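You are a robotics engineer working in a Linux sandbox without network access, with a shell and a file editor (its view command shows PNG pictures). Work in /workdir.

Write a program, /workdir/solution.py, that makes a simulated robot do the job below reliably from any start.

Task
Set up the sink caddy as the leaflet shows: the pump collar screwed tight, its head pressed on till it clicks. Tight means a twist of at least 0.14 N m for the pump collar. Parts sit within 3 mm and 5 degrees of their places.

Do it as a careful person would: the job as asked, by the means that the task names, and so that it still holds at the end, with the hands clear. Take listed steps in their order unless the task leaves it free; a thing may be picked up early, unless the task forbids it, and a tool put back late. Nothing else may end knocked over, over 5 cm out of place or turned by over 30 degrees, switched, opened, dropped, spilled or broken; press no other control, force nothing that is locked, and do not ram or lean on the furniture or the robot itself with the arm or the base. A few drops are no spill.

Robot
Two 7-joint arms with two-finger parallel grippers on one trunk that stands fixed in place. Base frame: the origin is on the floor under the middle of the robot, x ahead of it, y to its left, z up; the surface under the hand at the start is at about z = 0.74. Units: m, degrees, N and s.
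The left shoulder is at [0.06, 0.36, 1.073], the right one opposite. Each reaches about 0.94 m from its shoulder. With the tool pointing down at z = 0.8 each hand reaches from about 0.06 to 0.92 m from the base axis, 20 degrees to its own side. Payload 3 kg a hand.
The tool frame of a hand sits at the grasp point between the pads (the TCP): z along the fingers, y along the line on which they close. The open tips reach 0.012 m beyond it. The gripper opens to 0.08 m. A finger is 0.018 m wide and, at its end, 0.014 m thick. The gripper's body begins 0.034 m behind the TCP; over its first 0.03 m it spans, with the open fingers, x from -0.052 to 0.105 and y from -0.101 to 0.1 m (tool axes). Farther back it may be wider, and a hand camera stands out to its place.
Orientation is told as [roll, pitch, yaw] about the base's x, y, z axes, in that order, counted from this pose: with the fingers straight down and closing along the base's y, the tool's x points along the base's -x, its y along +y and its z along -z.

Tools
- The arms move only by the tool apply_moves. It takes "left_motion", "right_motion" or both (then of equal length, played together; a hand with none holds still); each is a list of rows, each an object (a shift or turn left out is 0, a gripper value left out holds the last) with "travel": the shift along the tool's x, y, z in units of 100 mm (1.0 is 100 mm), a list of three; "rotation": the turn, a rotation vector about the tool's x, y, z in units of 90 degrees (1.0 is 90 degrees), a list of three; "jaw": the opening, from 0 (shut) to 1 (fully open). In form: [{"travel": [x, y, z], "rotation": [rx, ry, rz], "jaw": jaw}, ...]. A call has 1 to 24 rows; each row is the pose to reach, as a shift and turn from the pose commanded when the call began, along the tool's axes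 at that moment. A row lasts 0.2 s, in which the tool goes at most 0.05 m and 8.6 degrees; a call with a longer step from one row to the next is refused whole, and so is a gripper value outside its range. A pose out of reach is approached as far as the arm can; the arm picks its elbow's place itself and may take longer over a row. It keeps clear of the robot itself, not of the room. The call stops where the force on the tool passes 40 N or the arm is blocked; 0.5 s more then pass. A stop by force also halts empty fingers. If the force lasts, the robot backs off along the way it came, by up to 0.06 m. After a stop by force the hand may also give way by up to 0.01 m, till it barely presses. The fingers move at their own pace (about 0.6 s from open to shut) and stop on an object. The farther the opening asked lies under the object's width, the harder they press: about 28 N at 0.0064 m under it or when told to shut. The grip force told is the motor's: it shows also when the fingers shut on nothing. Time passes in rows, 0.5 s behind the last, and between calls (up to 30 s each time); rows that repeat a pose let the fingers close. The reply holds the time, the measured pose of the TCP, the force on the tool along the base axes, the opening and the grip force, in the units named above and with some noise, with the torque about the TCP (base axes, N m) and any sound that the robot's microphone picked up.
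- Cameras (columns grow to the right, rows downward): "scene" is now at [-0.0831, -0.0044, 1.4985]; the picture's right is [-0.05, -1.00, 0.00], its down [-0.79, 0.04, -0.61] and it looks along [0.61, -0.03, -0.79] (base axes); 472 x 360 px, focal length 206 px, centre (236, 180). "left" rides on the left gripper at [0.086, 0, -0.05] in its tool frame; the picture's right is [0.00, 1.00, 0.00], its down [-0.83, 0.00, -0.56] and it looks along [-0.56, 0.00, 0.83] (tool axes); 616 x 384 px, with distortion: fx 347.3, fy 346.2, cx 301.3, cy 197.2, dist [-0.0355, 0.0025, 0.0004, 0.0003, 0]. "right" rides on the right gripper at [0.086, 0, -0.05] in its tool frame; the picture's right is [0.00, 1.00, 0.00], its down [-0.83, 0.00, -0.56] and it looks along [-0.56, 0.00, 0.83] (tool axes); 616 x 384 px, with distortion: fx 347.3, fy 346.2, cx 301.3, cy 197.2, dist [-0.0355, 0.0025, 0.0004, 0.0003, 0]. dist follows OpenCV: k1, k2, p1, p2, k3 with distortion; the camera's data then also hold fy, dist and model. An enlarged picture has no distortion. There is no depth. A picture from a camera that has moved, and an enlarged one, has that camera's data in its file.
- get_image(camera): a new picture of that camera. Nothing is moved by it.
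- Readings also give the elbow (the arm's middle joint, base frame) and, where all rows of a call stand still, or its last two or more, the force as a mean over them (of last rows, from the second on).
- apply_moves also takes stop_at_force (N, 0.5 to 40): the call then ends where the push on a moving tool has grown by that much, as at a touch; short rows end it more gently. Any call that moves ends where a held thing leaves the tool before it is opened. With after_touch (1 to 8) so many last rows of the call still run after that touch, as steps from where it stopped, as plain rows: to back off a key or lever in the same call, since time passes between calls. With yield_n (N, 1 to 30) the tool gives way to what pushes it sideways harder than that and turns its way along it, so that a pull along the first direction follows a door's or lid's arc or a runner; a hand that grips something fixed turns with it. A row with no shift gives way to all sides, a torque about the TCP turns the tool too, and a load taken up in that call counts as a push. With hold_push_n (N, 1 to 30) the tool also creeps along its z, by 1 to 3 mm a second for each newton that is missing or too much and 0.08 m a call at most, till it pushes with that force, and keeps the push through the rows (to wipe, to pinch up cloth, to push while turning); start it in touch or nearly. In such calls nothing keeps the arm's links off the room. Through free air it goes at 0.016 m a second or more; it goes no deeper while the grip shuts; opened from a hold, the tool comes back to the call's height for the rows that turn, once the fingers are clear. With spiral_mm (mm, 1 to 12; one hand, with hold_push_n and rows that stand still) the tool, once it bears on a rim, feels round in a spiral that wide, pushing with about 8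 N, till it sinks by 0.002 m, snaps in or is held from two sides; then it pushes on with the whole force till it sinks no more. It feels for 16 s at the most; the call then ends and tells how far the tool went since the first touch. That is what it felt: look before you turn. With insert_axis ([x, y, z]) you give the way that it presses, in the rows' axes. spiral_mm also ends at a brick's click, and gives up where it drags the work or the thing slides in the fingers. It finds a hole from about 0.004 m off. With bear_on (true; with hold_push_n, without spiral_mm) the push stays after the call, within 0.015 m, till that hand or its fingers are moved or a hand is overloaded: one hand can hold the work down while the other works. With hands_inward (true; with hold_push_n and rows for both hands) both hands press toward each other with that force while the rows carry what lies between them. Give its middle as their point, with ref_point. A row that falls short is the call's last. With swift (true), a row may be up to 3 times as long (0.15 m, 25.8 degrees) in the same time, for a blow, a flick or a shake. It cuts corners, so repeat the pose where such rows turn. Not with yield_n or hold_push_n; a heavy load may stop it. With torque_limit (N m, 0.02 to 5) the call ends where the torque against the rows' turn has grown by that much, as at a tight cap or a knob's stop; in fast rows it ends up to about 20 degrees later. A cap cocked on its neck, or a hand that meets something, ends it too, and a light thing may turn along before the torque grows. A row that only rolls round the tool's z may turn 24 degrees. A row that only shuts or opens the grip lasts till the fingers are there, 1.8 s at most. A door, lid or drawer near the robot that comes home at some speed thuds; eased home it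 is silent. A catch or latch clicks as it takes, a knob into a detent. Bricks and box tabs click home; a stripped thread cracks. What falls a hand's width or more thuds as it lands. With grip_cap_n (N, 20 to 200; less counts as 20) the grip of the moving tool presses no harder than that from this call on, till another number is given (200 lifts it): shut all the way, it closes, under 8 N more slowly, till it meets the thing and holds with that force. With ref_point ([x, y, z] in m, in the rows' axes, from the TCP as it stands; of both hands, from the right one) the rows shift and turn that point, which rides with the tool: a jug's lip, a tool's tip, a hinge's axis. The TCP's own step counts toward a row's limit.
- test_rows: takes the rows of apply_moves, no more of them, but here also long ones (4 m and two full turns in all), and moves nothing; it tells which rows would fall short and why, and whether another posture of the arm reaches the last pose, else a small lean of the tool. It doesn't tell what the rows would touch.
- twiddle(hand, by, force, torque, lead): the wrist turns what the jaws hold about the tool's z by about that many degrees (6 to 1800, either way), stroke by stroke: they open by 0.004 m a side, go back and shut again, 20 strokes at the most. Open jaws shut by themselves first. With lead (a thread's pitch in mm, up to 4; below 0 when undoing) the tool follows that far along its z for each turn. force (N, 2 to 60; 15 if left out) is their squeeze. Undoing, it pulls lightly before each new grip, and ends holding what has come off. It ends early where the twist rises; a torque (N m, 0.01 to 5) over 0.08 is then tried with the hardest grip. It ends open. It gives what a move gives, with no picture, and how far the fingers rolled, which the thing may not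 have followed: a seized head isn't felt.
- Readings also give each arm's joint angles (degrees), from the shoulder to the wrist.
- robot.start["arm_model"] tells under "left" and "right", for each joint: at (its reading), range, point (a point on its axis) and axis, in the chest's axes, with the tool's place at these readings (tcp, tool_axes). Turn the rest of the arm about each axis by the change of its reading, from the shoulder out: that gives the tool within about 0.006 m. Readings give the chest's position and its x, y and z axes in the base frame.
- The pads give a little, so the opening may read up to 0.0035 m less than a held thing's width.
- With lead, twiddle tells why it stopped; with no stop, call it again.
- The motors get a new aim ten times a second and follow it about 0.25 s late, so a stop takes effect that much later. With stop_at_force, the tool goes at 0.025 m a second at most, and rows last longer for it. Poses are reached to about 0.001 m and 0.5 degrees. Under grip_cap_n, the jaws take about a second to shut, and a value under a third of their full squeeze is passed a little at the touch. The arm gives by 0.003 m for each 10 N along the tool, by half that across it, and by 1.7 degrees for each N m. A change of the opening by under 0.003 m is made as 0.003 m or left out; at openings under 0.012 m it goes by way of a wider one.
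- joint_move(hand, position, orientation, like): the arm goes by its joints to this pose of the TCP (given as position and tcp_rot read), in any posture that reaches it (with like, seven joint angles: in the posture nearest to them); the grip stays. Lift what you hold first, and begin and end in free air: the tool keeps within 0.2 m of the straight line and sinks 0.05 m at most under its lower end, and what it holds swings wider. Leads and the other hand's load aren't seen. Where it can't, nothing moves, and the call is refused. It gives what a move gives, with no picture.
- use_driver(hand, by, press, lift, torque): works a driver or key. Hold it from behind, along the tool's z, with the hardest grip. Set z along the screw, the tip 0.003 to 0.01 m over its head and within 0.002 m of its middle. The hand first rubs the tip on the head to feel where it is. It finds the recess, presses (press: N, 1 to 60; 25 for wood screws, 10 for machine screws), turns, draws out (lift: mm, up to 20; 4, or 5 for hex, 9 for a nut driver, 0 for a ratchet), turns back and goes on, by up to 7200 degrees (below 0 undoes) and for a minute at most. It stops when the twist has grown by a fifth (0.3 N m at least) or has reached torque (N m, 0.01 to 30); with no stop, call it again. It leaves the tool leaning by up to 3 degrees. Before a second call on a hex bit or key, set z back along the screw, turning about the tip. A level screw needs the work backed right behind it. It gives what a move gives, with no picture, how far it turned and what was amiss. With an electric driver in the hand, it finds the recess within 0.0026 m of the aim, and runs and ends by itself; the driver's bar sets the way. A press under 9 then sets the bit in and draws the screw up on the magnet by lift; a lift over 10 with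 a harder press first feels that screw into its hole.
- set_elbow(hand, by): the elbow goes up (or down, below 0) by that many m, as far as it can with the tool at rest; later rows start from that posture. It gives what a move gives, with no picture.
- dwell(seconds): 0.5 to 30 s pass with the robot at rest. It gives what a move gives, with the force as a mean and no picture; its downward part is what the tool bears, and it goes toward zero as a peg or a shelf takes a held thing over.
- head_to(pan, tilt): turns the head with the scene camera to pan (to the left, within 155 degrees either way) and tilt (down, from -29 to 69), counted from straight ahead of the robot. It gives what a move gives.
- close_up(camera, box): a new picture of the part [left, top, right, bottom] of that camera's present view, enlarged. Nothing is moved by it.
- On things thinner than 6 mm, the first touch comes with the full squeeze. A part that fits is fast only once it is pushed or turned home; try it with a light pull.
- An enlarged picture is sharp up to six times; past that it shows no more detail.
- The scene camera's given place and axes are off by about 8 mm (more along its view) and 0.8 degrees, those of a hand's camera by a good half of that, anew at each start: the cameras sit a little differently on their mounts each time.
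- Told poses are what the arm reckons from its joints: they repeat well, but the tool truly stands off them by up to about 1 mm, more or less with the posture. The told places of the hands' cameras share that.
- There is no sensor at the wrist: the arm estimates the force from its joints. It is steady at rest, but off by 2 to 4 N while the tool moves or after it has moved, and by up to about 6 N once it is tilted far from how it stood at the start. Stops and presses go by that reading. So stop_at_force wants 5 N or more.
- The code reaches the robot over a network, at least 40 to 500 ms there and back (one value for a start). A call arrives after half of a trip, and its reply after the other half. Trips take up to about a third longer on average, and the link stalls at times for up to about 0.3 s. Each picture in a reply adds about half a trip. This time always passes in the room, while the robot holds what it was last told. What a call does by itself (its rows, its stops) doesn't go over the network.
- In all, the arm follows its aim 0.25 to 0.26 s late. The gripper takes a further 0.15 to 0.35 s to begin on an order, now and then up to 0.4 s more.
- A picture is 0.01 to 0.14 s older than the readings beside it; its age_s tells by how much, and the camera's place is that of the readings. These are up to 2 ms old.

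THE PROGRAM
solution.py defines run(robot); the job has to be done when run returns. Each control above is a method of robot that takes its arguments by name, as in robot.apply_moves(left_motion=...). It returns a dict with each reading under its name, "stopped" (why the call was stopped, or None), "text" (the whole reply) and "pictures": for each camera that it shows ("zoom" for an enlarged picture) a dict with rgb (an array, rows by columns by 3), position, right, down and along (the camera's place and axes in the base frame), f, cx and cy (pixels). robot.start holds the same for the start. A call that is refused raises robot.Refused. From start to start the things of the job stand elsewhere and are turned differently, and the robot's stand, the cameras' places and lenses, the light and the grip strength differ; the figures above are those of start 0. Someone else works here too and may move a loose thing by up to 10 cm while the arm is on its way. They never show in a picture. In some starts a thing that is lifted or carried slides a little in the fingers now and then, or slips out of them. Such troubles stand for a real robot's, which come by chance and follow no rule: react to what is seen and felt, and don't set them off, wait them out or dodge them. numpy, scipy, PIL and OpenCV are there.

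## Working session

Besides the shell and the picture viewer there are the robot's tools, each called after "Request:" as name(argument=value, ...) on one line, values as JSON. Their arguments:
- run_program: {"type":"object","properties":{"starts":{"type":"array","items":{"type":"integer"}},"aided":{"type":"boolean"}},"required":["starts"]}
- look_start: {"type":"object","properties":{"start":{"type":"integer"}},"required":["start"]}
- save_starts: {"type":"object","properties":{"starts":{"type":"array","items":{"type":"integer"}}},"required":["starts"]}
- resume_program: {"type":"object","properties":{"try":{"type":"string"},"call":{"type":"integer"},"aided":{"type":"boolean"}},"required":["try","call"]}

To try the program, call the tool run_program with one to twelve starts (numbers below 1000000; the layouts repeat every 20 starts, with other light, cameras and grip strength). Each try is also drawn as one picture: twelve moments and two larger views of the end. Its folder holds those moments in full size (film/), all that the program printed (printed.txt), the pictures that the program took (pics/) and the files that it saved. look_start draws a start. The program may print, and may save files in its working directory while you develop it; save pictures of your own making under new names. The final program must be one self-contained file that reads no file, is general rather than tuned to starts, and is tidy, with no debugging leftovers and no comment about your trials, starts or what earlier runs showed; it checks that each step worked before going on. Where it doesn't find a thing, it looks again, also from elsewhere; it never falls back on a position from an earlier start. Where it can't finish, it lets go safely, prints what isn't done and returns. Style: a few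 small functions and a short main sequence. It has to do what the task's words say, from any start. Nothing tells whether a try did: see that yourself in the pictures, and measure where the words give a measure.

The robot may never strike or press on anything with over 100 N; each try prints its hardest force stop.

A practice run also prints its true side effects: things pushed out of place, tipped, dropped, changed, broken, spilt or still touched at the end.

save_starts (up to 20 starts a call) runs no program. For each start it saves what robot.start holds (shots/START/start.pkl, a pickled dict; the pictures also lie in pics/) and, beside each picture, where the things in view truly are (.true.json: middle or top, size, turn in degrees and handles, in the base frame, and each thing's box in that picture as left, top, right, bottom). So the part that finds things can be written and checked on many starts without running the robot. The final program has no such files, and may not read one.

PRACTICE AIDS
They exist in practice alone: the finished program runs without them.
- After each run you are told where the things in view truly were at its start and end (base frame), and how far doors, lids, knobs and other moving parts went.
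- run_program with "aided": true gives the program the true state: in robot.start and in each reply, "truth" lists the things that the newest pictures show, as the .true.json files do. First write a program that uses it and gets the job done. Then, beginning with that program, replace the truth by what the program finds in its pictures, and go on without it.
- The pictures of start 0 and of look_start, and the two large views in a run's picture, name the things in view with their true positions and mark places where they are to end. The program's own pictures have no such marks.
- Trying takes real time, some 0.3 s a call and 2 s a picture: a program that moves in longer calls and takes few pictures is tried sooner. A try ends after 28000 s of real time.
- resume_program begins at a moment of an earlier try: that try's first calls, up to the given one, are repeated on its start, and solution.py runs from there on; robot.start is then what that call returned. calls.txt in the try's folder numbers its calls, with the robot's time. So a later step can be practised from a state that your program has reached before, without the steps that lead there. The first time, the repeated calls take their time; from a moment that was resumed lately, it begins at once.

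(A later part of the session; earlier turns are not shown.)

```bash
cd /workdir; cat src/d_arms.py
```

```text
# ------------------------------------------------------------------ the arms

DOWN = turned(Y, 180)
SLIP = "left the tool"
Load = namedtuple("Load", "name T width")     # what a hand holds, its pose in the tool's frame, its width there


def hand_points(widths, step=0.008):
    """Points all over the hand, for each of these openings."""
    finger, fine, coarse = FINGER.surface(step * 0.6), PALM.surface(step), PALM.surface(step * 1.4)
    palm = np.r_[fine[fine[:, 2] > -0.07], coarse[coarse[:, 2] <= -0.07]]
    spread = np.r_[0 * palm, 0 * finger + Y / 2, 0 * finger - Y / 2]
    return np.float32(np.r_[palm, finger, finger * (1, -1, 1)] + np.multiply.outer(widths, spread))


def hand_room(distance, tools, widths):
    """The least of the distances of the hand's points, for each tool pose and opening."""
    return in_batches(100, lambda some, theirs: distance(carry(np.float32(some), hand_points(theirs))).min(1), tools, widths)


class Arm:
    """Kinematics, bulk and plain moves of one arm."""

    def __init__(self, link, side):
        model, chest = link.now["arm_model"][side], np.array(link.now["chest position"])
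        self.link, self.side, self.zero = link, side, np.array(model["at"])
        self.low, self.high = np.array(model["range"]).T + [[6], [-6]]
        self.high[5] = 130
        self.pivots, self.axes = np.array(model["point"]) + chest, unit(np.array(model["axis"]))
        self.tool = frame(model["tcp"] + chest, model["tool_axes"][2], model["tool_axes"][1])
        self.balls, self.trail = self.bulk(), []
        camera = link.now["pictures"][side]
        self.mount = Mount(MOUNT, inv(self.pose) @ frame(camera["position"], camera["along"], camera["down"]))
        self.aim = self.pose    # the commanded pose, from which rows count
        self.load = None

    def bulk(self):
        """Balls that cover the links: the link's number, the middle and the radius."""
        (shoulder, _, upper, elbow, wrist, _, flange), axes = self.pivots, self.axes
        back = axes[4] * np.sign(axes[4] @ (elbow - wrist))
        balls = [(2, shoulder + s * (upper - shoulder), 0.072) for s in (0.35, 0.6, 0.85)]
        balls += [(2, elbow + s * axes[3], 0.066) for s in (-0.05, 0, 0.05)]
        balls += [(4, wrist + s * back, 0.064) for s in (0.36, 0.3, 0.24, 0.18, 0.12)]
        balls += [(4, wrist + s * back + side * axes[5], 0.056) for s in (0, 0.07) for side in (-0.07, 0, 0.07)]
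        balls += [(5, flange - s * self.tool[:3, 2], 0.057) for s in (0.06, 0.1, 0.14)]
        return [np.array(column) for column in zip(*balls)]

    joints = property(lambda self: np.array(self.link.now[self.side + "_joint angles"]))
    width = property(lambda self: self.link.now[self.side + "_gripper_width"])
    held = property(lambda self: self.pose @ self.load.T)
    is_empty = property(lambda self: self.width < 0.001 or self.link.now[self.side + "_finger_force"] < 1)

    @property
    def pose(self):
        T = pose(self.link.now[self.side + "_position"])
        T[:3, :3] = Rotation.from_euler("xyz", self.link.now[self.side + "_tcp_rot"], degrees=True).as_matrix()
        return T @ DOWN

    def links(self, joints):
        steps = pose(self.pivots, (np.atleast_2d(joints) - self.zero)[..., None] * self.axes) @ pose(-self.pivots)
        for k in range(1, 7):
            steps[:, k] = steps[:, k - 1] @ steps[:, k]
        return steps

    def tool_at(self, joints):
        return self.links(joints)[:, 6] @ self.tool

    def balls_at(self, joints):
        link, middles, radii = self.balls
        return carry(self.links(joints)[:, link], middles[:, None])[:, :, 0], radii

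    def solve(self, goals, joints, rounds=30):
        """Postures near the given ones that bring the tool to the goals, and whether they do."""
        joints = np.array(np.broadcast_to(joints, goals.shape[:-2] + (7,)), float).reshape(-1, 7)
        for _ in range(rounds):
            links = self.links(joints)
            tool = links[:, 6] @ self.tool
            axes = (links[..., :3, :3] @ self.axes[..., None])[..., 0]
            levers = tool[:, None, :3, 3] - carry(links, self.pivots[:, None])[:, :, 0]
            J = np.concatenate([np.cross(axes, levers), 0.3 * axes], 2)
            error = np.c_[goals[..., :3, 3] - tool[:, :3, 3], 0.3 * np.radians(turn_of(goals @ inv(tool)))]
            if np.abs(error).max() < 1e-4:
                break
            step = np.degrees(J @ np.linalg.solve(J.swapaxes(1, 2) @ J + 2e-4 * np.eye(6), error[..., None]))[..., 0]
            joints = np.clip(joints + step / np.maximum(1, np.abs(step).max(1, keepdims=True) / 25), self.low, self.high)
        return joints, norm(error, axis=1) < 1e-3

    def move(self, goal, speed=0.15, **options):
        """Go straight to the goal; tells why the arm was stopped, or None."""
        for _ in range(12):
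            distance, angle = gap(self.aim, goal)
            count = int(max(distance / speed / 0.2, angle / 7)) + 1
            steps = between(np.eye(4), inv(self.aim) @ goal, np.arange(1, count + 1) / count)[:24]
            self.aim = self.aim @ steps[-1]
            stopped = self.rows([dict(travel=list(10 * T[:3, 3]), rotation=list(turn_of(T) / 90)) for T in steps], **options)
            if SLIP not in stopped if stopped else count <= 24:
                break
        return stopped

    def rows(self, rows, **options):
        return self.call("apply_moves", **{self.side + "_motion": rows}, **options)

    def call(self, name, **arguments):
        """Make a call that moves this arm; tells why it was stopped, or None."""
        stopped = self.link.call(name, **arguments)["stopped"]
        if stopped or sum(gap(self.aim, self.pose) / np.array((0.002, 2))) > 1:
            self.aim = self.pose
        for arm in self.link.arms:
            arm.check_load(stopped)
        return stopped

    def check_load(self, stopped):
        """Make sure that the hand still holds its part; the grip's readings take a moment to settle."""
        if self.load and (self.is_empty or SLIP in str(stopped)):
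            self.link.call("dwell", seconds=1)
            if self.is_empty:
                raise Trouble(f"the {self.unload().name} slipped out of the fingers")

    def unload(self):
        """Count the hand as empty from now on; tells what it held."""
        load, self.link.traces[self.load.name] = self.load, middle_of(self.load.name, self.held)
        self.load = None
        return load

    def grip(self, width):
        self.rows([dict(jaw=float(np.clip(width / 0.08, 0, 1)))])

    def swing(self, joints, goal=None):
        """Go by the joints to this posture, in stretches short enough for the robot; tells whether it got there."""
        start = self.joints
        tools = self.tool_at(np.linspace(start, joints, 9))
        chord = np.linspace(tools[0, :3, 3], tools[-1, :3, 3], 9)
        if norm(tools[:, :3, 3] - chord, axis=1).max() > 0.08 or tools[:, 2, 3].min() < chord[:, 2].min() - 0.03:
            return self.swing((start + joints) / 2) and self.swing(joints, goal)
        goal = tools[-1] if goal is None else goal
        with warnings.catch_warnings():
            warnings.simplefilter("ignore")     # at a pitch of 90 degrees any of the equal sets of angles will do
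            angles = Rotation.from_matrix((goal @ DOWN)[:3, :3]).as_euler("xyz", degrees=True)
        before, self.aim = self.aim, goal
        try:
            stopped = self.call("joint_move", hand=self.side, position=list(goal[:3, 3]), orientation=list(angles), like=list(joints))
        except Refusal:
            self.aim = before
            return False
        self.trail.append(start)
        if stopped and SLIP not in stopped:
            raise Trouble(f"the {self.side} arm was {stopped}")
        return not stopped


class Link:
    """The robot with its arms, its newest readings and what it has heard of late."""

    def __init__(self, robot):
        self.robot, self.now, self.heard = robot, dict(robot.start), ""
        self.traces = {}        # where each part was last known to be
        self.arms = [Arm(self, side) for side in ("left", "right")]

    def call(self, name, **arguments):
        try:
            reply = getattr(self.robot, name)(**arguments)
        except self.robot.Refused as why:
            raise Refusal(f"{name} was refused: {why}")
        self.now.update(reply)
        self.heard += f" {reply.get('heard', '')}"
        return reply


# ------------------------------------------------------------------ the room and paths through it

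class World:
    """What stands where."""
    FAR = 0.06

    def __init__(self, robot):
        self.link = Link(robot)
        self.arms = self.link.arms
        self.poses, self.placed, self.fastened = {"mast": np.eye(4)}, [], set()
        self.unsure = set(SOUGHT)               # the things that have to be looked for
        self.wall, self.front = 0.54, 0.25      # y of the side wall, x of the table's near edge

    def solids(self, *but):
        return [(SHAPES[name], T) for name, T in self.poses.items() if name in SOUGHT and name not in but]

    def other(self, arm):
        return self.arms[arm is self.arms[0]]

    def note(self, name, T):
        """Note a thing's pose, and take along what has been put in or on it."""
        for part in self.placed:
            if PARTS[part].host == name:
                self.note(part, T @ inv(self.poses[name]) @ self.poses[part])
        self.poses[name] = T

    def astray(self, name):
        """Note that a part has to be put in again, and tell the trouble."""
        self.placed.remove(name)
        self.fastened.discard(name)
        self.unsure.add(name)
        return Trouble(f"the {name} does not sit right")

    def distance(self, points, skip=(), far=FAR, floor=True):
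        """How far points are from the table, the side wall and the things that stand about; at most far."""
        flat = points.reshape(-1, 3)
        x, y, z = np.ascontiguousarray(flat.T, np.float32)
        out = np.minimum(np.minimum(z - np.float32(TABLE_Z * floor), np.float32(self.wall) - y), np.float32(far))
        for name, T in self.poses.items():
            if name not in skip:
                shape = SHAPES[name]
                middle, half = carry(T, shape.middle)[0], np.abs(T[:3, :3]) @ (shape.high - shape.low) / 2 + far
                low, high = np.float32([middle - half, middle + half])
                near = np.flatnonzero((z < high[2]) & (x > low[0]) & (x < high[0]) & (y > low[1]) & (y < high[1]))
                if len(near):
                    out[near] = np.minimum(out[near], shape.distance(carry(inv(T), flat[near])))
        return out.reshape(points.shape[:-1])

    def room_for_arm(self, arm, joints):
        """Clearance of the arm's links from the room, and of the links and the hand from the other arm."""
        middles, radii = arm.balls_at(joints)
        room = (self.distance(middles, far=0.12) - radii).min(1)
        (mine, my_radii), (theirs, their_radii) = with_hand(arm, joints), with_hand(self.other(arm), self.other(arm).joints)
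        apart = norm(mine[:, :, None] - theirs[0], axis=-1) - my_radii[:, None] - their_radii
        return np.minimum(room, apart.min((1, 2)))

    def room_for(self, arm, joints):
        """Clearance of the whole arm with what it holds, even if that slides down a little."""
        tools = arm.tool_at(joints)
        points = carry(tools, hand_points(arm.width, 0.016))
        if arm.load:
            load = carry(tools @ arm.load.T, SHAPES[arm.load.name].surface(0.008))
            points = np.concatenate([points, load, load - 0.02 * Z], 1)
        room, other = np.minimum(self.room_for_arm(arm, joints), self.distance(points).min(1)), self.other(arm)
        if other.load:
            room = np.minimum(room, SHAPES[other.load.name].distance(carry(inv(other.held), points)).min(1))
        return room

    def free_way(self, arm, a, b, margin=0.02):
        """Whether the arm can swing from a to b; close to its ends the way may be as tight as they are."""
        count = int(np.abs(b - a).max() / 2.5) + 3
        room = self.room_for(arm, np.linspace(a, b, count))
        from_a = np.linspace(0, np.abs(b - a).max(), count) * 0.0004
        return (room >= np.minimum(margin, np.minimum(room[0] + from_a, room[-1] + from_a[::-1]) - 0.002)).all()

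    def waypoints(self, arm, goal):
        """The arm's posture, the goal, and free postures on, over and around the straight way between them."""
        ends = np.array([arm.joints, goal])
        line = np.linspace(*ends, 7)
        tools = arm.tool_at(line)
        tools[:, :3, 3] = np.linspace(tools[0, :3, 3], tools[-1, :3, 3], 7)
        shifts = [(x, 0, z) for x in (0, -0.07, -0.14, 0.07) for z in (0, 0.03, 0.06, 0.1, 0.15, 0.22)]
        over = arm.solve(every(pose(shifts), tools), np.tile(line, (len(shifts), 1)))[0]
        around = np.tile(line, (9, 1)) + RANDOM.normal(size=(63, 7)) * np.linspace(5, 35, 63)[:, None]
        nodes = np.clip(np.vstack([over, around, *arm.trail[-8:]]), arm.low, arm.high)
        return np.r_[ends, nodes[self.room_for(arm, nodes) > 0.025]]

    def detour(self, arm, goal):
        """Postures by which the arm can swing to the goal posture, low over the table if it carries something; or None."""
        nodes = self.waypoints(arm, goal)
        tools = arm.tool_at(nodes)
        places = middle_of(arm.load.name, tools @ arm.load.T) if arm.load else tools[:, :3, 3]
        lengths = norm(places[:, None] - places, axis=-1) + norm(nodes[:, None] - nodes, axis=-1) / 600
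        risk = 1 + ((places[:, 2] - TABLE_Z) / 0.11) ** 4 + (np.maximum(self.front + 0.12 - places[:, 0], 0) / 0.04) ** 3
        lengths = (0.01 + lengths ** 2) * (np.maximum(risk[:, None], risk) if arm.load else 1)
        lengths[0, 1], tested = 0, set()
        while len(tested) < 400:
            before, path = dijkstra(lengths, indices=0, return_predecessors=True)[1], [1]
            while path[0] > 0:
                path.insert(0, before[path[0]])
            if path[0] < 0:
                break
            step = next((step for step in zip(path, path[1:]) if step not in tested), None)
            if step is None:
                return list(nodes[path[1:]])
            tested.add(step)
            lengths[step] *= self.free_way(arm, *nodes[list(step)])
        return None

    def route(self, arm, goal, hasty):
        """A way to the goal posture, if hasty with as few stops as can be; or None."""
        if hasty and self.free_way(arm, arm.joints, goal):
            return [goal]
        stops, k = self.detour(arm, goal), 0
        while hasty and stops and k < len(stops) - 1:
            if self.free_way(arm, stops[k - 1] if k else arm.joints, stops[k + 1]):
                del stops[k]
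            else:
                k += 1
        return stops

    def postures(self, arm, goals):
        """For each goal the best posture that reaches it clear of the room, and its cost (inf if there is none)."""
        goals = goals.reshape(-1, 4, 4)
        inward = 1 if arm.side == "left" else 0
        seeds = np.array([arm.joints] + [(a, 10, b, 110, c, 60, d) for a, b, c in ((0, 0, 0), (30, -20, 50), (-20, 30, -50))
                                         for d in (-130, 30)])
        goals = np.repeat(goals, len(seeds), 0)
        joints, reached = arm.solve(goals, np.tile(seeds, (len(goals) // len(seeds), 1)))
        room = np.full(len(goals), -1.0)
        if reached.any():
            room[reached] = in_batches(1000, lambda some: self.room_for_arm(arm, some), joints[reached])
        slack = np.minimum(joints - arm.low, arm.high - joints)
        cost = (np.maximum(0, 20 - slack) ** 2).sum(1) / 400 + np.maximum(0, 45 - joints[:, 3]) / 20 \
            + np.maximum(0, 0.045 - room) * 40 + np.abs(joints[:, [0, 2, 4]]).sum(1) / 300 + norm(joints - arm.joints, axis=1) / 600
        cost = np.where(room > 0.012, cost, np.inf).reshape(-1, len(seeds))
        return joints.reshape(-1, len(seeds), 7)[np.arange(len(cost)), cost.argmin(1)], cost.min(1)

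    def go(self, arm, goals, costs=0.0, margin=0.03):
        """Swing to the cheapest of the goals to which there is a way, and tell which that is."""
        goals = goals.reshape(-1, 4, 4)
        joints, cost = self.postures(arm, goals)
        cost = np.where(self.room_for(arm, joints) > margin, cost + costs, np.inf)
        for k in np.argsort(cost)[:min(12, np.isfinite(cost).sum())]:
            if self.follow(arm, joints[k], goals[k]):
                return k
        raise NoWay(f"no way for the {arm.side} arm")

    def follow(self, arm, joints, goal):
        """Swing to the posture, which puts the tool at the goal; tells whether a way was found."""
        if np.abs(joints - arm.joints).max() < 15 and sum(gap(arm.pose, goal) / np.array((0.003, 1))) < 1:
            return True
        for attempt in range(4):
            route = self.route(arm, joints, hasty=not attempt)
            if route is None:
                break
            if all(arm.swing(q) for q in route[:-1]) and arm.swing(joints, goal):
                return True
        return False


def with_hand(arm, joints):
    """The arm's balls and a few more that cover its palm, its camera and its fingers."""
    middles, radii = arm.balls_at(joints)
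    hand = [(0, y, z, 0.042) for y in np.linspace(-0.08, 0.08, 5) for z in (-0.06, -0.105)] + [(0.085, 0, -0.065, 0.033), (-0.035, 0, -0.06, 0.03)]
    hand = np.array(hand + [(0, side * (arm.width / 2 + 0.012), -0.012, 0.03) for side in (-1, 1)])
    return np.concatenate([middles, carry(arm.tool_at(joints), hand[:, :3])], 1), np.r_[radii, hand[:, 3]]
```

```bash
cd /workdir; cat src/f_planning.py
```

```text
# ------------------------------------------------------------------ where the parts go and how they can be held

ROUND, SQUARE, OBLONG, PLAIN = [turned(Z, np.arange(0, 360, step)) for step in (15, 90, 180, 360)]

# In the leaflet's order: what each part sits on, its place there, how deep it is put in and how much deeper it goes
# when it is fastened (all in mm), and its symmetries.
Part = namedtuple("Part", "host place depth draw turns")
PARTS = {"bottle": Part("caddy", (-80, -11, 14), 20, 0, SQUARE),
         "collar": Part("bottle", (0, 0, 87.3), 77, 5.7, ROUND),
         "head": Part("collar", (0, 0, 30), 4, 6.5, PLAIN),
         "grid": Part("caddy", (0, -11, 14), 20, 0, OBLONG),
         "scourer": Part("caddy", (0, -11, 19), 37, 0, np.array([np.eye(4), pose((0, 0, 0.09), (180, 0, 0))])),
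         "cup": Part("caddy", (80, -11, 14), 20, 0, ROUND),
         "brush": Part("caddy", (80, -11, 19), 33, 0, ROUND),
         "rail": Part("caddy", (0, 50, 14), 20, 0, OBLONG)}

# The ways to hold each part: middle (mm), closing direction, width (mm) and reluctance.
HOLDS = {
    "bottle": [((0, 0, 70), Y, 50, 0), ((0, 0, 55), Y, 50, 0.2)] + [((0, 0, 99), way, 24, 2) for way in circle(24)[:6]],
    "collar": [((0, 0, 9), Y, 33, 0), ((0, 13.5, 8.75), Z, 17.5, 4), ((0, 0, 29), Y, 13.6, 3)] + [((0, 0, z), Y, 6.2, 3) for z in (-30, -45, -60)],
    "head": [(z * Z + 7 * abs(way[1]) * aside, way, 25, 2 * abs(way[1]) + (z - 14) / 4)
             for way, aside, _ in ROUND[np.arange(-4, 5), :3, :3].swapaxes(1, 2) for z in (14, 18)]
    + [((0, -28, 17), X, 7.6, 4), ((0, -15, 16), Y, 54.7, 3)],
    "grid": [((0, 42.5, 34), Y, 3, 0), ((0, 42.5, 34), X, 38, 0.5), ((0, 0, 3), X, 38, 1), ((0, 42.5, 14), X, 38, 2)]
    + [hold for side in (-1, 1) for hold in (((11 * side, 42.5, 28), Y, 3, 2), ((15 * side, 0, 2.5), Z, 5, 3), ((0, 22 * side, 0), X, 38, 2))],
    "scourer": [((x, 0, z), Y, 68, abs(x) / 7 + (72 - z) / 27) for x in (0, -7, 7) for z in (72, 45)]
    + [((0, y, z), X, 30, abs(y) / 60 + (72 - z) / 27) for y in (0, -18, 18) for z in (72, 45)],
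    "cup": [((0, 0, 34), Y, 54, 0), ((0, 25.4, 34), Y, 3, 1), ((0, 0, 20), Y, 54, 0.5)],
    "brush": [((0, 0, 62), Y, 30, 0), ((0, 0, 35), Y, 42, 0.5)],
    "rail": [((x, 0, 136), Y, 8, abs(x) / 30) for x in (0, -25, 25)] + [((90, 0, z), X, 8, 4 + abs(z - 70) / 20) for z in (50, 70)],
}
SPARE = 0.013       # how much wider than a part the fingers open
SQUASH = 0.6        # the share of its width to which the soft scourer is squeezed
HOVER = 0.07        # how far back from a grasp the hand stops to look
TIGHT, AMPLE = 0.0025, 0.012        # the least room that the hand needs, and all that it needs


def place_of(world, name, fastened=False):
    """Where the part is to be put, or to end once it is fastened."""
    part = PARTS[name]
    place = (part.place + Z * part.draw * (not fastened)) / 1000
    return frame(carry(world.poses[part.host], place)[0], Z, world.poses["caddy"][:3, 1])


def seatings(world, name, fastened=False):
    """The poses that the part may have in its place: the rail has play in its holes."""
    return list(every(place_of(world, name, fastened), turned(X, np.array((0, -2.2, 2.2) if name == "rail" else (0,)))))


def nearest(name, T, goal):
    """The pose, of all that the part's symmetries make equal to the goal, that is least turned from T."""
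    if PARTS[name].turns is ROUND:
        return frame(goal[:3, 3], goal[:3, 2], T[:3, 1])
    goals = every(goal, PARTS[name].turns)
    return goals[gap(T, goals)[1].argmin()]


def is_home(world, name, T, leeway=1.0, fastened=False):
    """Whether the part at T is well within 3 mm and 5 degrees of its place, or on its way there if yet to be fastened."""
    goal, middle = nearest(name, T, place_of(world, name, True)), pose(SHAPES[name].middle)
    shift, play = (T @ middle - goal @ middle)[:3, 3], 0 if fastened else PARTS[name].draw / 1000
    shift[2] -= np.clip(shift[2], 0, play)
    return norm(shift) < leeway * 0.002 and gap(T, goal)[1] < leeway * (6 if play else 3.2)


Grasps = namedtuple("Grasps", "tools widths costs")     # tool poses on a part, and the width and reluctance of each


def valid(name, grasps):
    """Those of the grasps at which only the pads meet the part."""
    distance = SHAPES[name].distance
    for back, spare, need in ((0, 0.004, 0.001), (0, SPARE, 0.0018), (0.015, SPARE, 0.0018), (0.03, SPARE, 0.0018)):
        keep = hand_room(distance, grasps.tools @ pose(-back * Z), grasps.widths + spare) > need
        grasps = Grasps(*[column[keep] for column in grasps])
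    return grasps


def joined(*sets):
    return Grasps(*map(np.concatenate, zip(*sets)))


def grasps_of(name):
    memo, backs = SHAPES[name].memo, {"head": (0, 4, 8), "collar": (0, 4, 8), "rail": (0, 9.5)}.get(name, (0,))
    if "grasps" not in memo:
        found = [(tool, width / 1000, reluctance + 0.06 * back) for middle, closing, width, reluctance in HOLDS[name] for back in backs
                 for tool in every(frame(np.array(middle) / 1000, -Y if closing is Z else -Z, closing),
                                   turned(Y, np.arange(0, 360, 15)), OBLONG, pose(-back * Z / 1000))]
        memo["grasps"] = valid(name, Grasps(*map(np.array, zip(*found))))
    return memo["grasps"]


def way_out(world, name, T):
    """The shift, upward if possible, by which the part comes free of what is around it."""
    ways = unit(np.r_[[Z], Z + 0.4 * circle(8), Z + circle(8)])
    points = carry(T, SHAPES[name].surface(0.004)) + ways[:, None, None] * np.linspace(0.015, 0.075, 7)[:, None, None]
    room = world.distance(points, (name,), 0.006).min((1, 2))
    return 0.075 * (Z if name == "rail" else ways[(room + 0.02 * ways[:, 2]).argmax()])


def tools_on(name, T, grasps):
    """The tool poses of the grasps, for each of the part's symmetries."""
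    if PARTS[name].turns is ROUND and lean(T) > 3:
        T = frame(T[:3, 3], T[:3, 2], np.cross(Z, T[:3, 2]))
    return every(T, PARTS[name].turns, grasps.tools).reshape(-1, len(grasps.tools), 4, 4)


def clearance(world, tools, widths, shift, skip, least=TIGHT):
    """The room that the open hand has on its way to the tool poses and away from them by the shift."""
    room, widths = np.where(lean(tools) > 85, AMPLE, -1), np.broadcast_to(widths, tools.shape[:-2])
    for back, share in ((0, 0), (0.012, 0), (0.03, 0), (0.05, 0), (HOVER, 0), (0, 0.25), (0, 0.5), (0, 0.75), (0, 1)):
        left = room >= least
        here = hand_room(lambda points: world.distance(points, skip, AMPLE),
                         pose(share * shift + 0.001 * Z) @ tools[left] @ pose(-back * Z), widths[left] + SPARE)
        room[left] = np.minimum(room[left], here if back or share else np.where(here < TIGHT, here, AMPLE))
    return room


def odd_grasps(world, name):
    """Grasps a little off those that come nearest to fitting into a tight spot."""
    T, grasps = world.poses[name], grasps_of(name)
    tools = tools_on(name, T, grasps)
    room = clearance(world, tools, grasps.widths, way_out(world, name, T), (name,), -0.012)
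    turn, k = np.unravel_index(np.repeat(np.argsort(-room, axis=None)[:40], 60), room.shape)
    shifts = RANDOM.uniform(-1, 1, (len(k), 6)) * (0.005, 0, 0.003, 8, 8, 8)
    odd = valid(name, Grasps(grasps.tools[k] @ pose(shifts[:, :3], shifts[:, 3:]), grasps.widths[k], grasps.costs[k] + 3))
    room = clearance(world, tools_on(name, T, odd)[np.unique(turn)], odd.widths, way_out(world, name, T), (name,)).max(0)
    return Grasps(*[column[np.argsort(-room)[:60]] for column in odd])


def efforts(world, tools, widths, shift, skip):
    """For each arm and tool pose, what it costs to come there and to leave by the shift, and the arm's posture."""
    room = clearance(world, tools, widths, shift, skip)
    cost, free = ((180 - lean(tools)) / 60) ** 2 + ((AMPLE - room) / 0.007) ** 2, room >= TIGHT
    costs, joints = np.full((2,) + cost.shape, np.inf), np.zeros((2,) + cost.shape + (7,))
    for side, arm in enumerate(world.arms if free.any() else ()):
        joints[side][free], effort = world.postures(arm, tools[free])
        for ends in (tools[free] @ pose(-HOVER * Z), pose(shift) @ tools[free]):
            there, reached = arm.solve(ends, joints[side][free])
            reached &= (np.abs(there - joints[side][free]).max(1) < 45) & (world.room_for_arm(arm, there) > 0.012)
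            effort[~reached] = np.inf
        costs[side][free] = cost[free] + effort
    return costs, joints


Hold = namedtuple("Hold", "T shift tool joints")
Job = namedtuple("Job", "kind name arm width take put")


class Holds:
    """For each arm and grasp of a part at T: the cost, the tool's pose and the posture, coming or going by the shift."""

    def __init__(self, world, name, T, shift, grasps, skip=()):
        self.T, self.shift, tools = T, shift, tools_on(name, T, grasps)
        costs, joints = efforts(world, tools, grasps.widths, shift, skip + (name,))
        turn, (side, grasp) = costs.argmin(1), np.indices((2, len(grasps.tools)))
        self.costs, self.tools, self.joints = costs.min(1) + grasps.costs / 2, tools[turn, grasp], joints[side, turn, grasp]

    def __getitem__(self, k):
        return Hold(self.T, self.shift, self.tools[k], self.joints[k])


def cheapest(costs):
    return np.unravel_index(costs.argmin(), costs.shape)


# ------------------------------------------------------------------ planning the next move of a part

def free_spots(world, name, holds, avoid):
    """A few roomy places on the table or the board, well apart, that an arm with a good hold reaches; one of them is for both arms."""
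    spots = grid_points((world.front + 0.1, 0.75, 0.02), (-0.55, world.wall - 0.14, 0.02), [TABLE_Z + 0.01]).reshape(-1, 3)
    inside = (SHAPES["board"].pieces[0]["half"] - np.abs(carry(inv(world.poses["board"]), spots)))[:, :2].min(1)
    low = np.min([np.abs(inside), world.distance(spots, (name, "board"), 0.15, floor=False),
                  world.distance(spots + 0.085 * Z, (name,), 0.15, floor=False)], 0)
    high = np.min([world.distance(spots + z * Z, (name, "board", "caddy"), 0.16, floor=False) for z in (0.03, 0.1)], 0)
    worth = high + np.minimum(low, 0.08) - 0.04 * (inside > 0) + 0.1 * (1 - norm(spots[:, :2] - (0.45, -0.1), axis=1))
    worth[low < SHAPES[name].radius + 0.01] = 0
    for place in avoid:
        worth[norm(spots[:, :2] - place[:2], axis=1) < 0.2] = 0
    reach = np.array([norm((spots - arm.pivots[0])[:, :2], axis=1) for arm in world.arms])
    strain = 0.02 * (holds.costs.min(1, keepdims=True) - holds.costs.min()) + np.maximum(reach - 0.74, 0) ** 2 * 6
    worth -= np.minimum(strain.min(0), 1)
    for within in (True, reach.max(0) < 0.8, True, True):
        if (worth * within).max() > 0:
            spot = spots[(worth * within).argmax()]
            worth[norm(spots - spot, axis=1) < 0.12] = 0
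            yield spot


def resting_poses(world, name, holds, avoid):
    """Poses in which the part could be set down for a while."""
    rest = SOUGHT[name][1][0]
    yaws = PLAIN if PARTS[name].turns is ROUND and rest in STANDING else SQUARE
    for spot in free_spots(world, name, holds, avoid):
        yield from settler(world, name)(every(pose(spot), yaws, pose(turn=rest), pose(-SHAPES[name].middle)))


def first_holds(world, name):
    """The grasps to choose from, and their holds of the part as it is now: in a hand, or at rest."""
    grasps = grasps_of(name)
    for side, arm in enumerate(world.arms):
        if arm.load:
            grasps = joined(grasps, Grasps([inv(arm.load.T)], [arm.load.width], [0]))
            holds = Holds(world, name, arm.held, 0 * Z, grasps)
            holds.costs[:], holds.costs[side, -1] = np.inf, 0
            return grasps, holds
    T = world.poses[name]
    holds = Holds(world, name, T, way_out(world, name, T), grasps)
    if holds.costs.min() > 5:
        grasps = joined(grasps, odd_grasps(world, name))
        holds = Holds(world, name, T, holds.shift, grasps)
    return grasps, holds


def cheapest_chain(holds, final, direct):
    """The cost of the cheapest chain of transfers from the first holds to the second, or to any, and its first stop."""
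    costs = np.array([[(a.costs + b.costs).min() for b in holds] for a in holds])
    costs = np.where((np.arange(len(holds)) == 1) & final, costs, 1.5 + costs / 2)
    costs[0, 1] += 0 if direct else 100
    totals, before = dijkstra(costs, indices=0, return_predecessors=True)
    end = stop = 1 if final else 1 + totals[1:].argmin()
    while before[stop] > 0:
        stop = before[stop]
    return totals[end], stop


def plan(world, name, direct=True, away_from=()):
    """The next move that brings the part nearer to its place or, if places are given, away from them."""
    grasps, first = first_holds(world, name)
    job = None
    if np.isfinite(first.costs.min()):
        job = plan_transfer(world, name, first, grasps, direct, away_from)
    elif not away_from and name in world.poses:
        blocker = blocker_of(world, name)
        job = blocker and plan(world, blocker, away_from=[first.T[:3, 3]])
    job = job or name in world.poses and plan_shove(world, name)
    if not job:
        raise Trouble(f"no way to move the {name}")
    return job


def plan_transfer(world, name, first, grasps, direct, avoid):
    """Take the part to its place or, if no hold suits both ends, to where it can be taken in a better way."""
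    holds, final, cost = [first], not avoid, np.inf
    places = [(place_of(world, name), PARTS[name].depth / 1000)] * final
    for T, depth in places + [(T, 0) for T in resting_poses(world, name, first, avoid)]:
        holds.append(Holds(world, name, T, (depth + 0.015) * Z, grasps))
        cost, stop = cheapest_chain(holds, final, direct or name == "rail")
        if name == "rail" and final and cost > 7:
            return plan_hand_over(world, first, holds[1], grasps)
        if cost < 4.5 + first.costs.min() * (not depth) or name == "rail" and final:
            break
    if np.isinf(cost):
        return plan_tipping(world, name, first, grasps, avoid)
    k = cheapest(first.costs + holds[stop].costs)
    return Job("insert" if final and stop == 1 else "set down", name, world.arms[k[0]], grasps.widths[k[1]], first[k], holds[stop][k])


def best_job(options):
    return min([option for option in options if np.isfinite(option[0])], key=lambda option: option[0], default=(0, None))[1]


def plan_tipping(world, name, first, grasps, avoid):
    """Set a fallen part down as near to its usual way of resting as the hand can turn it; it settles by itself."""
    options, rests, settle = [], SOUGHT[name][1], settler(world, name)
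    order = RANDOM.permutation(np.argwhere(first.costs < first.costs.min() + 3))[:30]
    for spot, k in product(list(free_spots(world, name, first, avoid)), map(tuple, order)):
        held = inv(first.tools[k]) @ first.T
        poses = settle(every(pose(spot), SQUARE, DOWN, turned(Y, np.arange(-60, 61, 15)), held))
        costs, joints = [both[k[0]] for both in efforts(world, poses @ inv(held), grasps.widths[k[1]], 0.015 * Z, (name,))]
        costs += first.costs[k] / 2 + askew(name, poses, rests[:1]) / 12 + askew(name, poses, rests) / 20
        put = Hold(poses[costs.argmin()], 0 * Z, poses[costs.argmin()] @ inv(held), joints[costs.argmin()])
        options.append((costs.min(), Job("set down", name, world.arms[k[0]], grasps.widths[k[1]], first[k], put)))
    return best_job(options)


def plan_hand_over(world, first, last, grasps):
    """Hold the fallen rail upright by a leg, so that the other hand can take it by its bar."""
    options, by_leg = [], np.abs(grasps.tools[:, 0, 1]) > 0.7
    for T in every(pose([(0.45, -0.05, TABLE_Z + 0.1), (0.55, 0.05, TABLE_Z + 0.12)]), ROUND[:12:2]):
        held_up = Holds(world, "rail", T, 0 * Z, grasps)
        costs = np.where(by_leg, first.costs + held_up.costs, np.inf) + (held_up.costs + last.costs).min(1)[::-1, None]
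        k = cheapest(costs)
        options.append((costs[k], Job("hand over", "rail", world.arms[k[0]], grasps.widths[k[1]], first[k], held_up[k])))
    return best_job(options)


def blocker_of(world, name):
    """The loose part, if any, that is most in the way of taking this one."""
    T, loose = world.poses[name], [other for other in PARTS if other not in world.placed + [name, "rail"]]
    loose.sort(key=lambda other: gap(T, world.poses[other])[0])
    for count in range(1, len(loose) + 1):
        if np.isfinite(Holds(world, name, T, 0.075 * Z, grasps_of(name), tuple(loose[:count])).costs.min()):
            return loose[count - 1]
    return None


def plan_shove(world, name):
    """Slide a part that cannot be gripped, with the shut fingers, to where it can."""
    T, options = world.poses[name], []
    points, middle = carry(T, SHAPES[name].surface(0.004)), middle_of(name, T)
    slants = pose(turn=np.r_[[0 * Z], 20 * circle(6), 40 * circle(6)])
    for way, length in product(circle(12), (0.03, 0.06, 0.1)):
        swept = points + 0.004 * Z + np.linspace(0.01, length, 8)[:, None, None] * way
        if world.distance(swept, (name,), 0.002).min() < 0.001 or swept[..., 0].min() < world.front + 0.03:
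            continue
        touch = points[(points @ (way + Z / 2) + 3 * np.abs((points - middle) @ np.cross(Z, way))).argmin()]
        tools = every(pose(touch - 0.025 * way + max(points[:, 2].min() + 0.018 - touch[2], 0) * Z), slants, DOWN, ROUND[::2])
        shift, after = (length + 0.012) * way, pose(length * way) @ T
        costs, joints = efforts(world, tools, -SPARE, shift, (name,))
        costs[:, clearance(world, tools, -SPARE, 0 * Z, ()) < TIGHT] = np.inf
        k = cheapest(costs)
        if np.isfinite(costs[k]):
            cost = costs[k] + 20 * length + min(Holds(world, name, after, 0.075 * Z, grasps_of(name)).costs.min(), RANDOM.uniform(20, 30))
            options.append((cost, Job("shove", name, world.arms[k[0]], 0, Hold(T, shift, tools[k[1]], joints[k]), Hold(after, *[None] * 3))))
    return best_job(options)
```

```bash
cd /workdir; cat src/g_looking.py
```

```text
# ------------------------------------------------------------------ looking

LIKELY, CERTAIN = 0.42, 0.6     # shares of a thing's outline that lie on edges; below the second, other poses are tried


def hand_solids(arm):
    return [(PALM, arm.pose)] + [(FINGER, T) for T in every(arm.pose, OBLONG, pose(Y * arm.width / 2))]


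def points_of(name, T, count=200):
    return carry(T, SHAPES[name].skin()[:count, :3]).reshape(-1, 3)


def look(world, arm, *clusters):
    """A picture from the hand's camera, and close-ups of those clusters of points that are small in it."""
    world.link.call("dwell", seconds=0.5)
    data = world.link.call("get_image", camera=arm.side)["pictures"][arm.side]
    wide = Picture(data, arm.pose, arm.mount, Slack(DRIFT), hand_solids(arm)[1:] + hand_solids(world.other(arm)))
    pictures = [wide]
    for points in clusters:
        pixels = wide.pixels(points[wide.shows(points)])
        half = max(np.ptp(pixels, axis=0) / wide.size * 0.6 + 0.04) * wide.size if 3 * len(pixels) > len(points) else wide.size
        if half[0] < 0.4 * wide.size[0]:
            middle = np.clip((pixels.min(0) + pixels.max(0)) / 2, half, wide.size - half)
            data = world.link.call("close_up", camera=arm.side, box=np.r_[middle - half, middle + half].round().astype(int).tolist())
            pictures.append(Picture(data["pictures"]["zoom"], wide.tool, arm.mount, wide.drift, wide.screens))
    return pictures


def aim(world, arm, eyes, point, costs=0.0, rolls=(0, 180)):
    """Bring the hand's camera to the best of these places, looking at the point."""
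    eyes = np.reshape(eyes, (-1, 3))
    down = np.where(np.abs(unit(point - eyes)[:, 2:]) > 0.9, -X, -Z)
    goals = every(frame(eyes, point - eyes, down), turned(Z, np.array(rolls)), inv(arm.mount.T))
    world.go(arm, goals, np.repeat(np.broadcast_to(costs, len(eyes)), len(rolls)))


def view(world, arm, eye, point, rolls=(0, 180)):
    """A picture of the point from about this place or, if need be, from a little higher and nearer to the robot."""
    eyes = eye + RANDOM.uniform(-0.015, 0.015, 3) * (X + Y) + np.outer((0, 0.04, 0.08), Z - X)
    aim(world, arm, eyes, np.array(point), (0, 1, 2), rolls)
    return look(world, arm)[0]


def watch(world, arm, points, screens, across=(), slant=45):
    """Aim at the points from where most of them are seen, at about this slant and across the lines of sight given."""
    middle = (points.min(0) + points.max(0)) / 2
    ways = np.concatenate([np.cos(up) * circle(16) + np.sin(up) * Z for up in np.radians([20, 35, 50, 70])])
    eyes = middle + ways * (0.24 + norm(np.ptp(points, axis=0)) / 4)
    costs = np.abs(np.degrees(np.arcsin(ways[:, 2])) - slant) / 60 + RANDOM.uniform(0, 0.3, len(ways))
    costs += [4 * hidden(points, eye, screens + hand_solids(world.other(arm))).mean() for eye in eyes]
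    for eye in across:
        costs += 1.5 * (ways @ unit(eye - middle)) ** 4
    aim(world, arm, np.r_[eyes, eyes + 0.12 * ways], middle, np.r_[costs, costs + 0.5])


def eye_of(arm):
    return (arm.pose @ arm.mount.T)[:3, 3]


def side_views(world, arm, name, points, clusters, count, seen_from=(), slant=25):
    """Pictures of these points of a part from so many sides, as far as the arm can get there."""
    pictures, eyes = [], list(seen_from)
    for _ in range(count):
        with suppress(NoWay):
            watch(world, arm, points, world.solids(name), eyes, slant)
            pictures += look(world, arm, *clusters)
            eyes.append(eye_of(arm))
    return pictures


def park(world, *arms):
    """Take those of the arms that hold nothing out of the way."""
    for arm in arms:
        goal = pose((0.3, 0.38, 1.18) if arm.side == "left" else (0.3, -0.5, 1.15)) @ DOWN
        if not arm.load and gap(arm.pose, goal)[0] > 0.01:
            world.go(arm, goal, margin=0)


def looker(world, y):
    """The arm on this side of the table, or the other one if its hand is full; the one not chosen makes room."""
    arm = min(world.arms, key=lambda arm: (bool(arm.load), (arm.side == "left") != (y > 0)))
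    park(world, world.other(arm))
    return arm


def seat_camera(picture):
    """Learn roughly how the camera sits on the hand from where the open finger tips appear."""
    note_table_colour(picture)
    span = (-0.015, 0.015, 0.0015)
    shifts = grid_points(span, span, np.arange(*span)).reshape(-1, 3)
    picture.mount.add(np.r_[-shifts[likeness(TIPS, pose(shifts), [picture.from_hand()], 0.001).argmax()], 0, 0, 0])
    fit(TIPS, np.eye(4), [picture.from_hand()], (), 0.002, FIXED, [picture.mount])


def calibrate(world, overviews):
    """Find the caddy, and learn from views of it and of the finger tips exactly how the cameras sit."""
    caddy, score = find(world, "caddy", overviews)
    if score < 0.15:
        raise Trouble("the caddy was not found")
    top, pictures = caddy[:3, 3] + 0.017 * Z, []
    for side in (-1, 1):
        arm = looker(world, side)
        for offset, rolls in (((-0.15, 0.08 * side, 0.28), (180,)), ((0, 0.17 * side, 0.3), (-90 * side,)), ((0, 0, 0.36), (0, 30, -30))):
            with suppress(NoWay):
                pictures.append(view(world, arm, top + offset, top, rolls))
    guess = Guess(SHAPES["caddy"], caddy, pictures, LEVEL)
    adjust([guess], (), 0.01, [Slack(FIXED)])
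    for reach in (0.008, 0.003):
        adjust([guess, Guess(TIPS, np.eye(4), [picture.from_hand() for picture in pictures])], (), reach,
               [arm.mount for arm in world.arms] + [picture.drift for picture in pictures])
    if guess.score < 0.35 or len(pictures) < 5:
        raise Trouble("the caddy could not be measured")
    world.note("caddy", guess.T)
    world.unsure.discard("caddy")
    return pictures


def first_look(world):
    """Set up the cameras and find the caddy, the table's near edge and the wall beside it."""
    pictures = [view(world, arm, (0.55, y, 1.22), (0.58, y, TABLE_Z), (180,)) for arm, y in zip(world.arms[::-1], (-0.22, 0.25))]
    for picture in pictures:
        seat_camera(picture)
    pictures += calibrate(world, pictures)
    world.front = table_edge(pictures, -X, (0.15, 0.55), (-0.5, 0.5), True).min() - 0.005
    world.wall = table_edge(pictures, Y, (0.47, 0.8), (0.4, 0.9), False).min() + 0.005
    return pictures


def overview(world):
    """Pictures of the table from above, and one of the leaflet from the front."""
    views = [((world.front + x, world.wall - y, 1.16), (world.front + 0.2, world.wall - y, TABLE_Z))
             for x, y in ((0.27, 0.26), (0.08, 0.28), (0.08, 0.5), (0.27, 0.48), (0.27, 0.73), (0.08, 0.7))]
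    pictures = []
    for eye, point in views + [((0.45, -0.1, 1.22), (0.88, -0.05, 0.83))]:
        with suppress(NoWay):
            pictures.append(view(world, looker(world, eye[1] - world.wall + 0.6), eye, point))
    return pictures


def make_sure(world, name, pictures=()):
    """Measure a thing from close by; in doubt, search those pictures and the given ones for it."""
    for enough in LIKELY - np.array((0, 0.03, 0.06)):
        T = world.poses[name]
        points = points_of(name, T)
        close = side_views(world, looker(world, T[1, 3] + 0.05), name, points, [points], 2, slant=60)
        if close:
            pictures = [*pictures, *close]
            T, score = refine(world, name, T, close)
            world.note(name, T if score > CERTAIN else find(world, name, close if score > LIKELY else pictures, [T])[0])
            if score > enough and is_same(name, T, world.poses[name]):
                world.link.traces[name] = middle_of(name, T)
                return world.unsure.discard(name)
    raise Trouble(f"the {name} was not found")


def look_round(world, name):
    """Pictures from three sides of the ground where the part was last known to be."""
    ground = world.link.traces[name] * (X + Y) + (TABLE_Z + 0.02) * Z + np.r_[0.02 * circle(8), 0.06 * circle(16)]
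    return side_views(world, looker(world, ground[0, 1] + 0.05), name, ground, [], 3, slant=60)


def take_stock(world):
    """Look over the table, and find whatever is not yet known, no longer where it was, or next to such a part."""
    park(world, *world.arms)
    world.poses.update(dict.fromkeys(UNSEEN, np.eye(4)))
    pictures = (first_look(world) if "caddy" not in world.poses else []) + overview(world)
    if len(pictures) < 4:
        raise Trouble("the table could not be looked over")
    loose = [name for name in SOUGHT if name in world.poses and name not in world.placed]
    for name in loose:
        fitted, score = refine(world, name, world.poses[name], pictures)
        if score < 0.3 or not is_same(name, world.poses[name], fitted):
            world.unsure.add(name)
    for lost in sorted(world.unsure & set(PARTS) & set(world.link.traces)):
        pictures += look_round(world, lost)
        world.unsure.update(name for name in loose if name in PARTS and nearness(world, lost, middle_of(name, world.poses[name])) > 0.5)
    sought = [name for name in SOUGHT if name in world.unsure]
    before = {name: [world.poses.pop(name)] for name in sought if name in PARTS and name in world.poses}
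    for name in sought:
        T, score = find(world, name, pictures, likely_poses(world, name) + before.get(name, []))
        if name in FURNITURE and score < 0.25:
            raise Trouble(f"the {name} was not found")
        world.note(name, T)
    world.unsure -= {"board", "leaflet"}
    for name in sorted(world.unsure, key=lambda name: world.poses[name][1, 3]):
        with suppress(Trouble):
            make_sure(world, name, pictures)
    for name in UNSEEN:
        del world.poses[name]
    park(world, *world.arms)


def likely_poses(world, name):
    """Where a part may be without resting on anything flat: at its place or, for the rail, in its stand."""
    at_place = seatings(world, name) if name in PARTS and PARTS[name].host in ["caddy"] + world.placed else []
    return at_place + ([world.poses["board"] @ RAIL_STAND] if name == "rail" else [])
```

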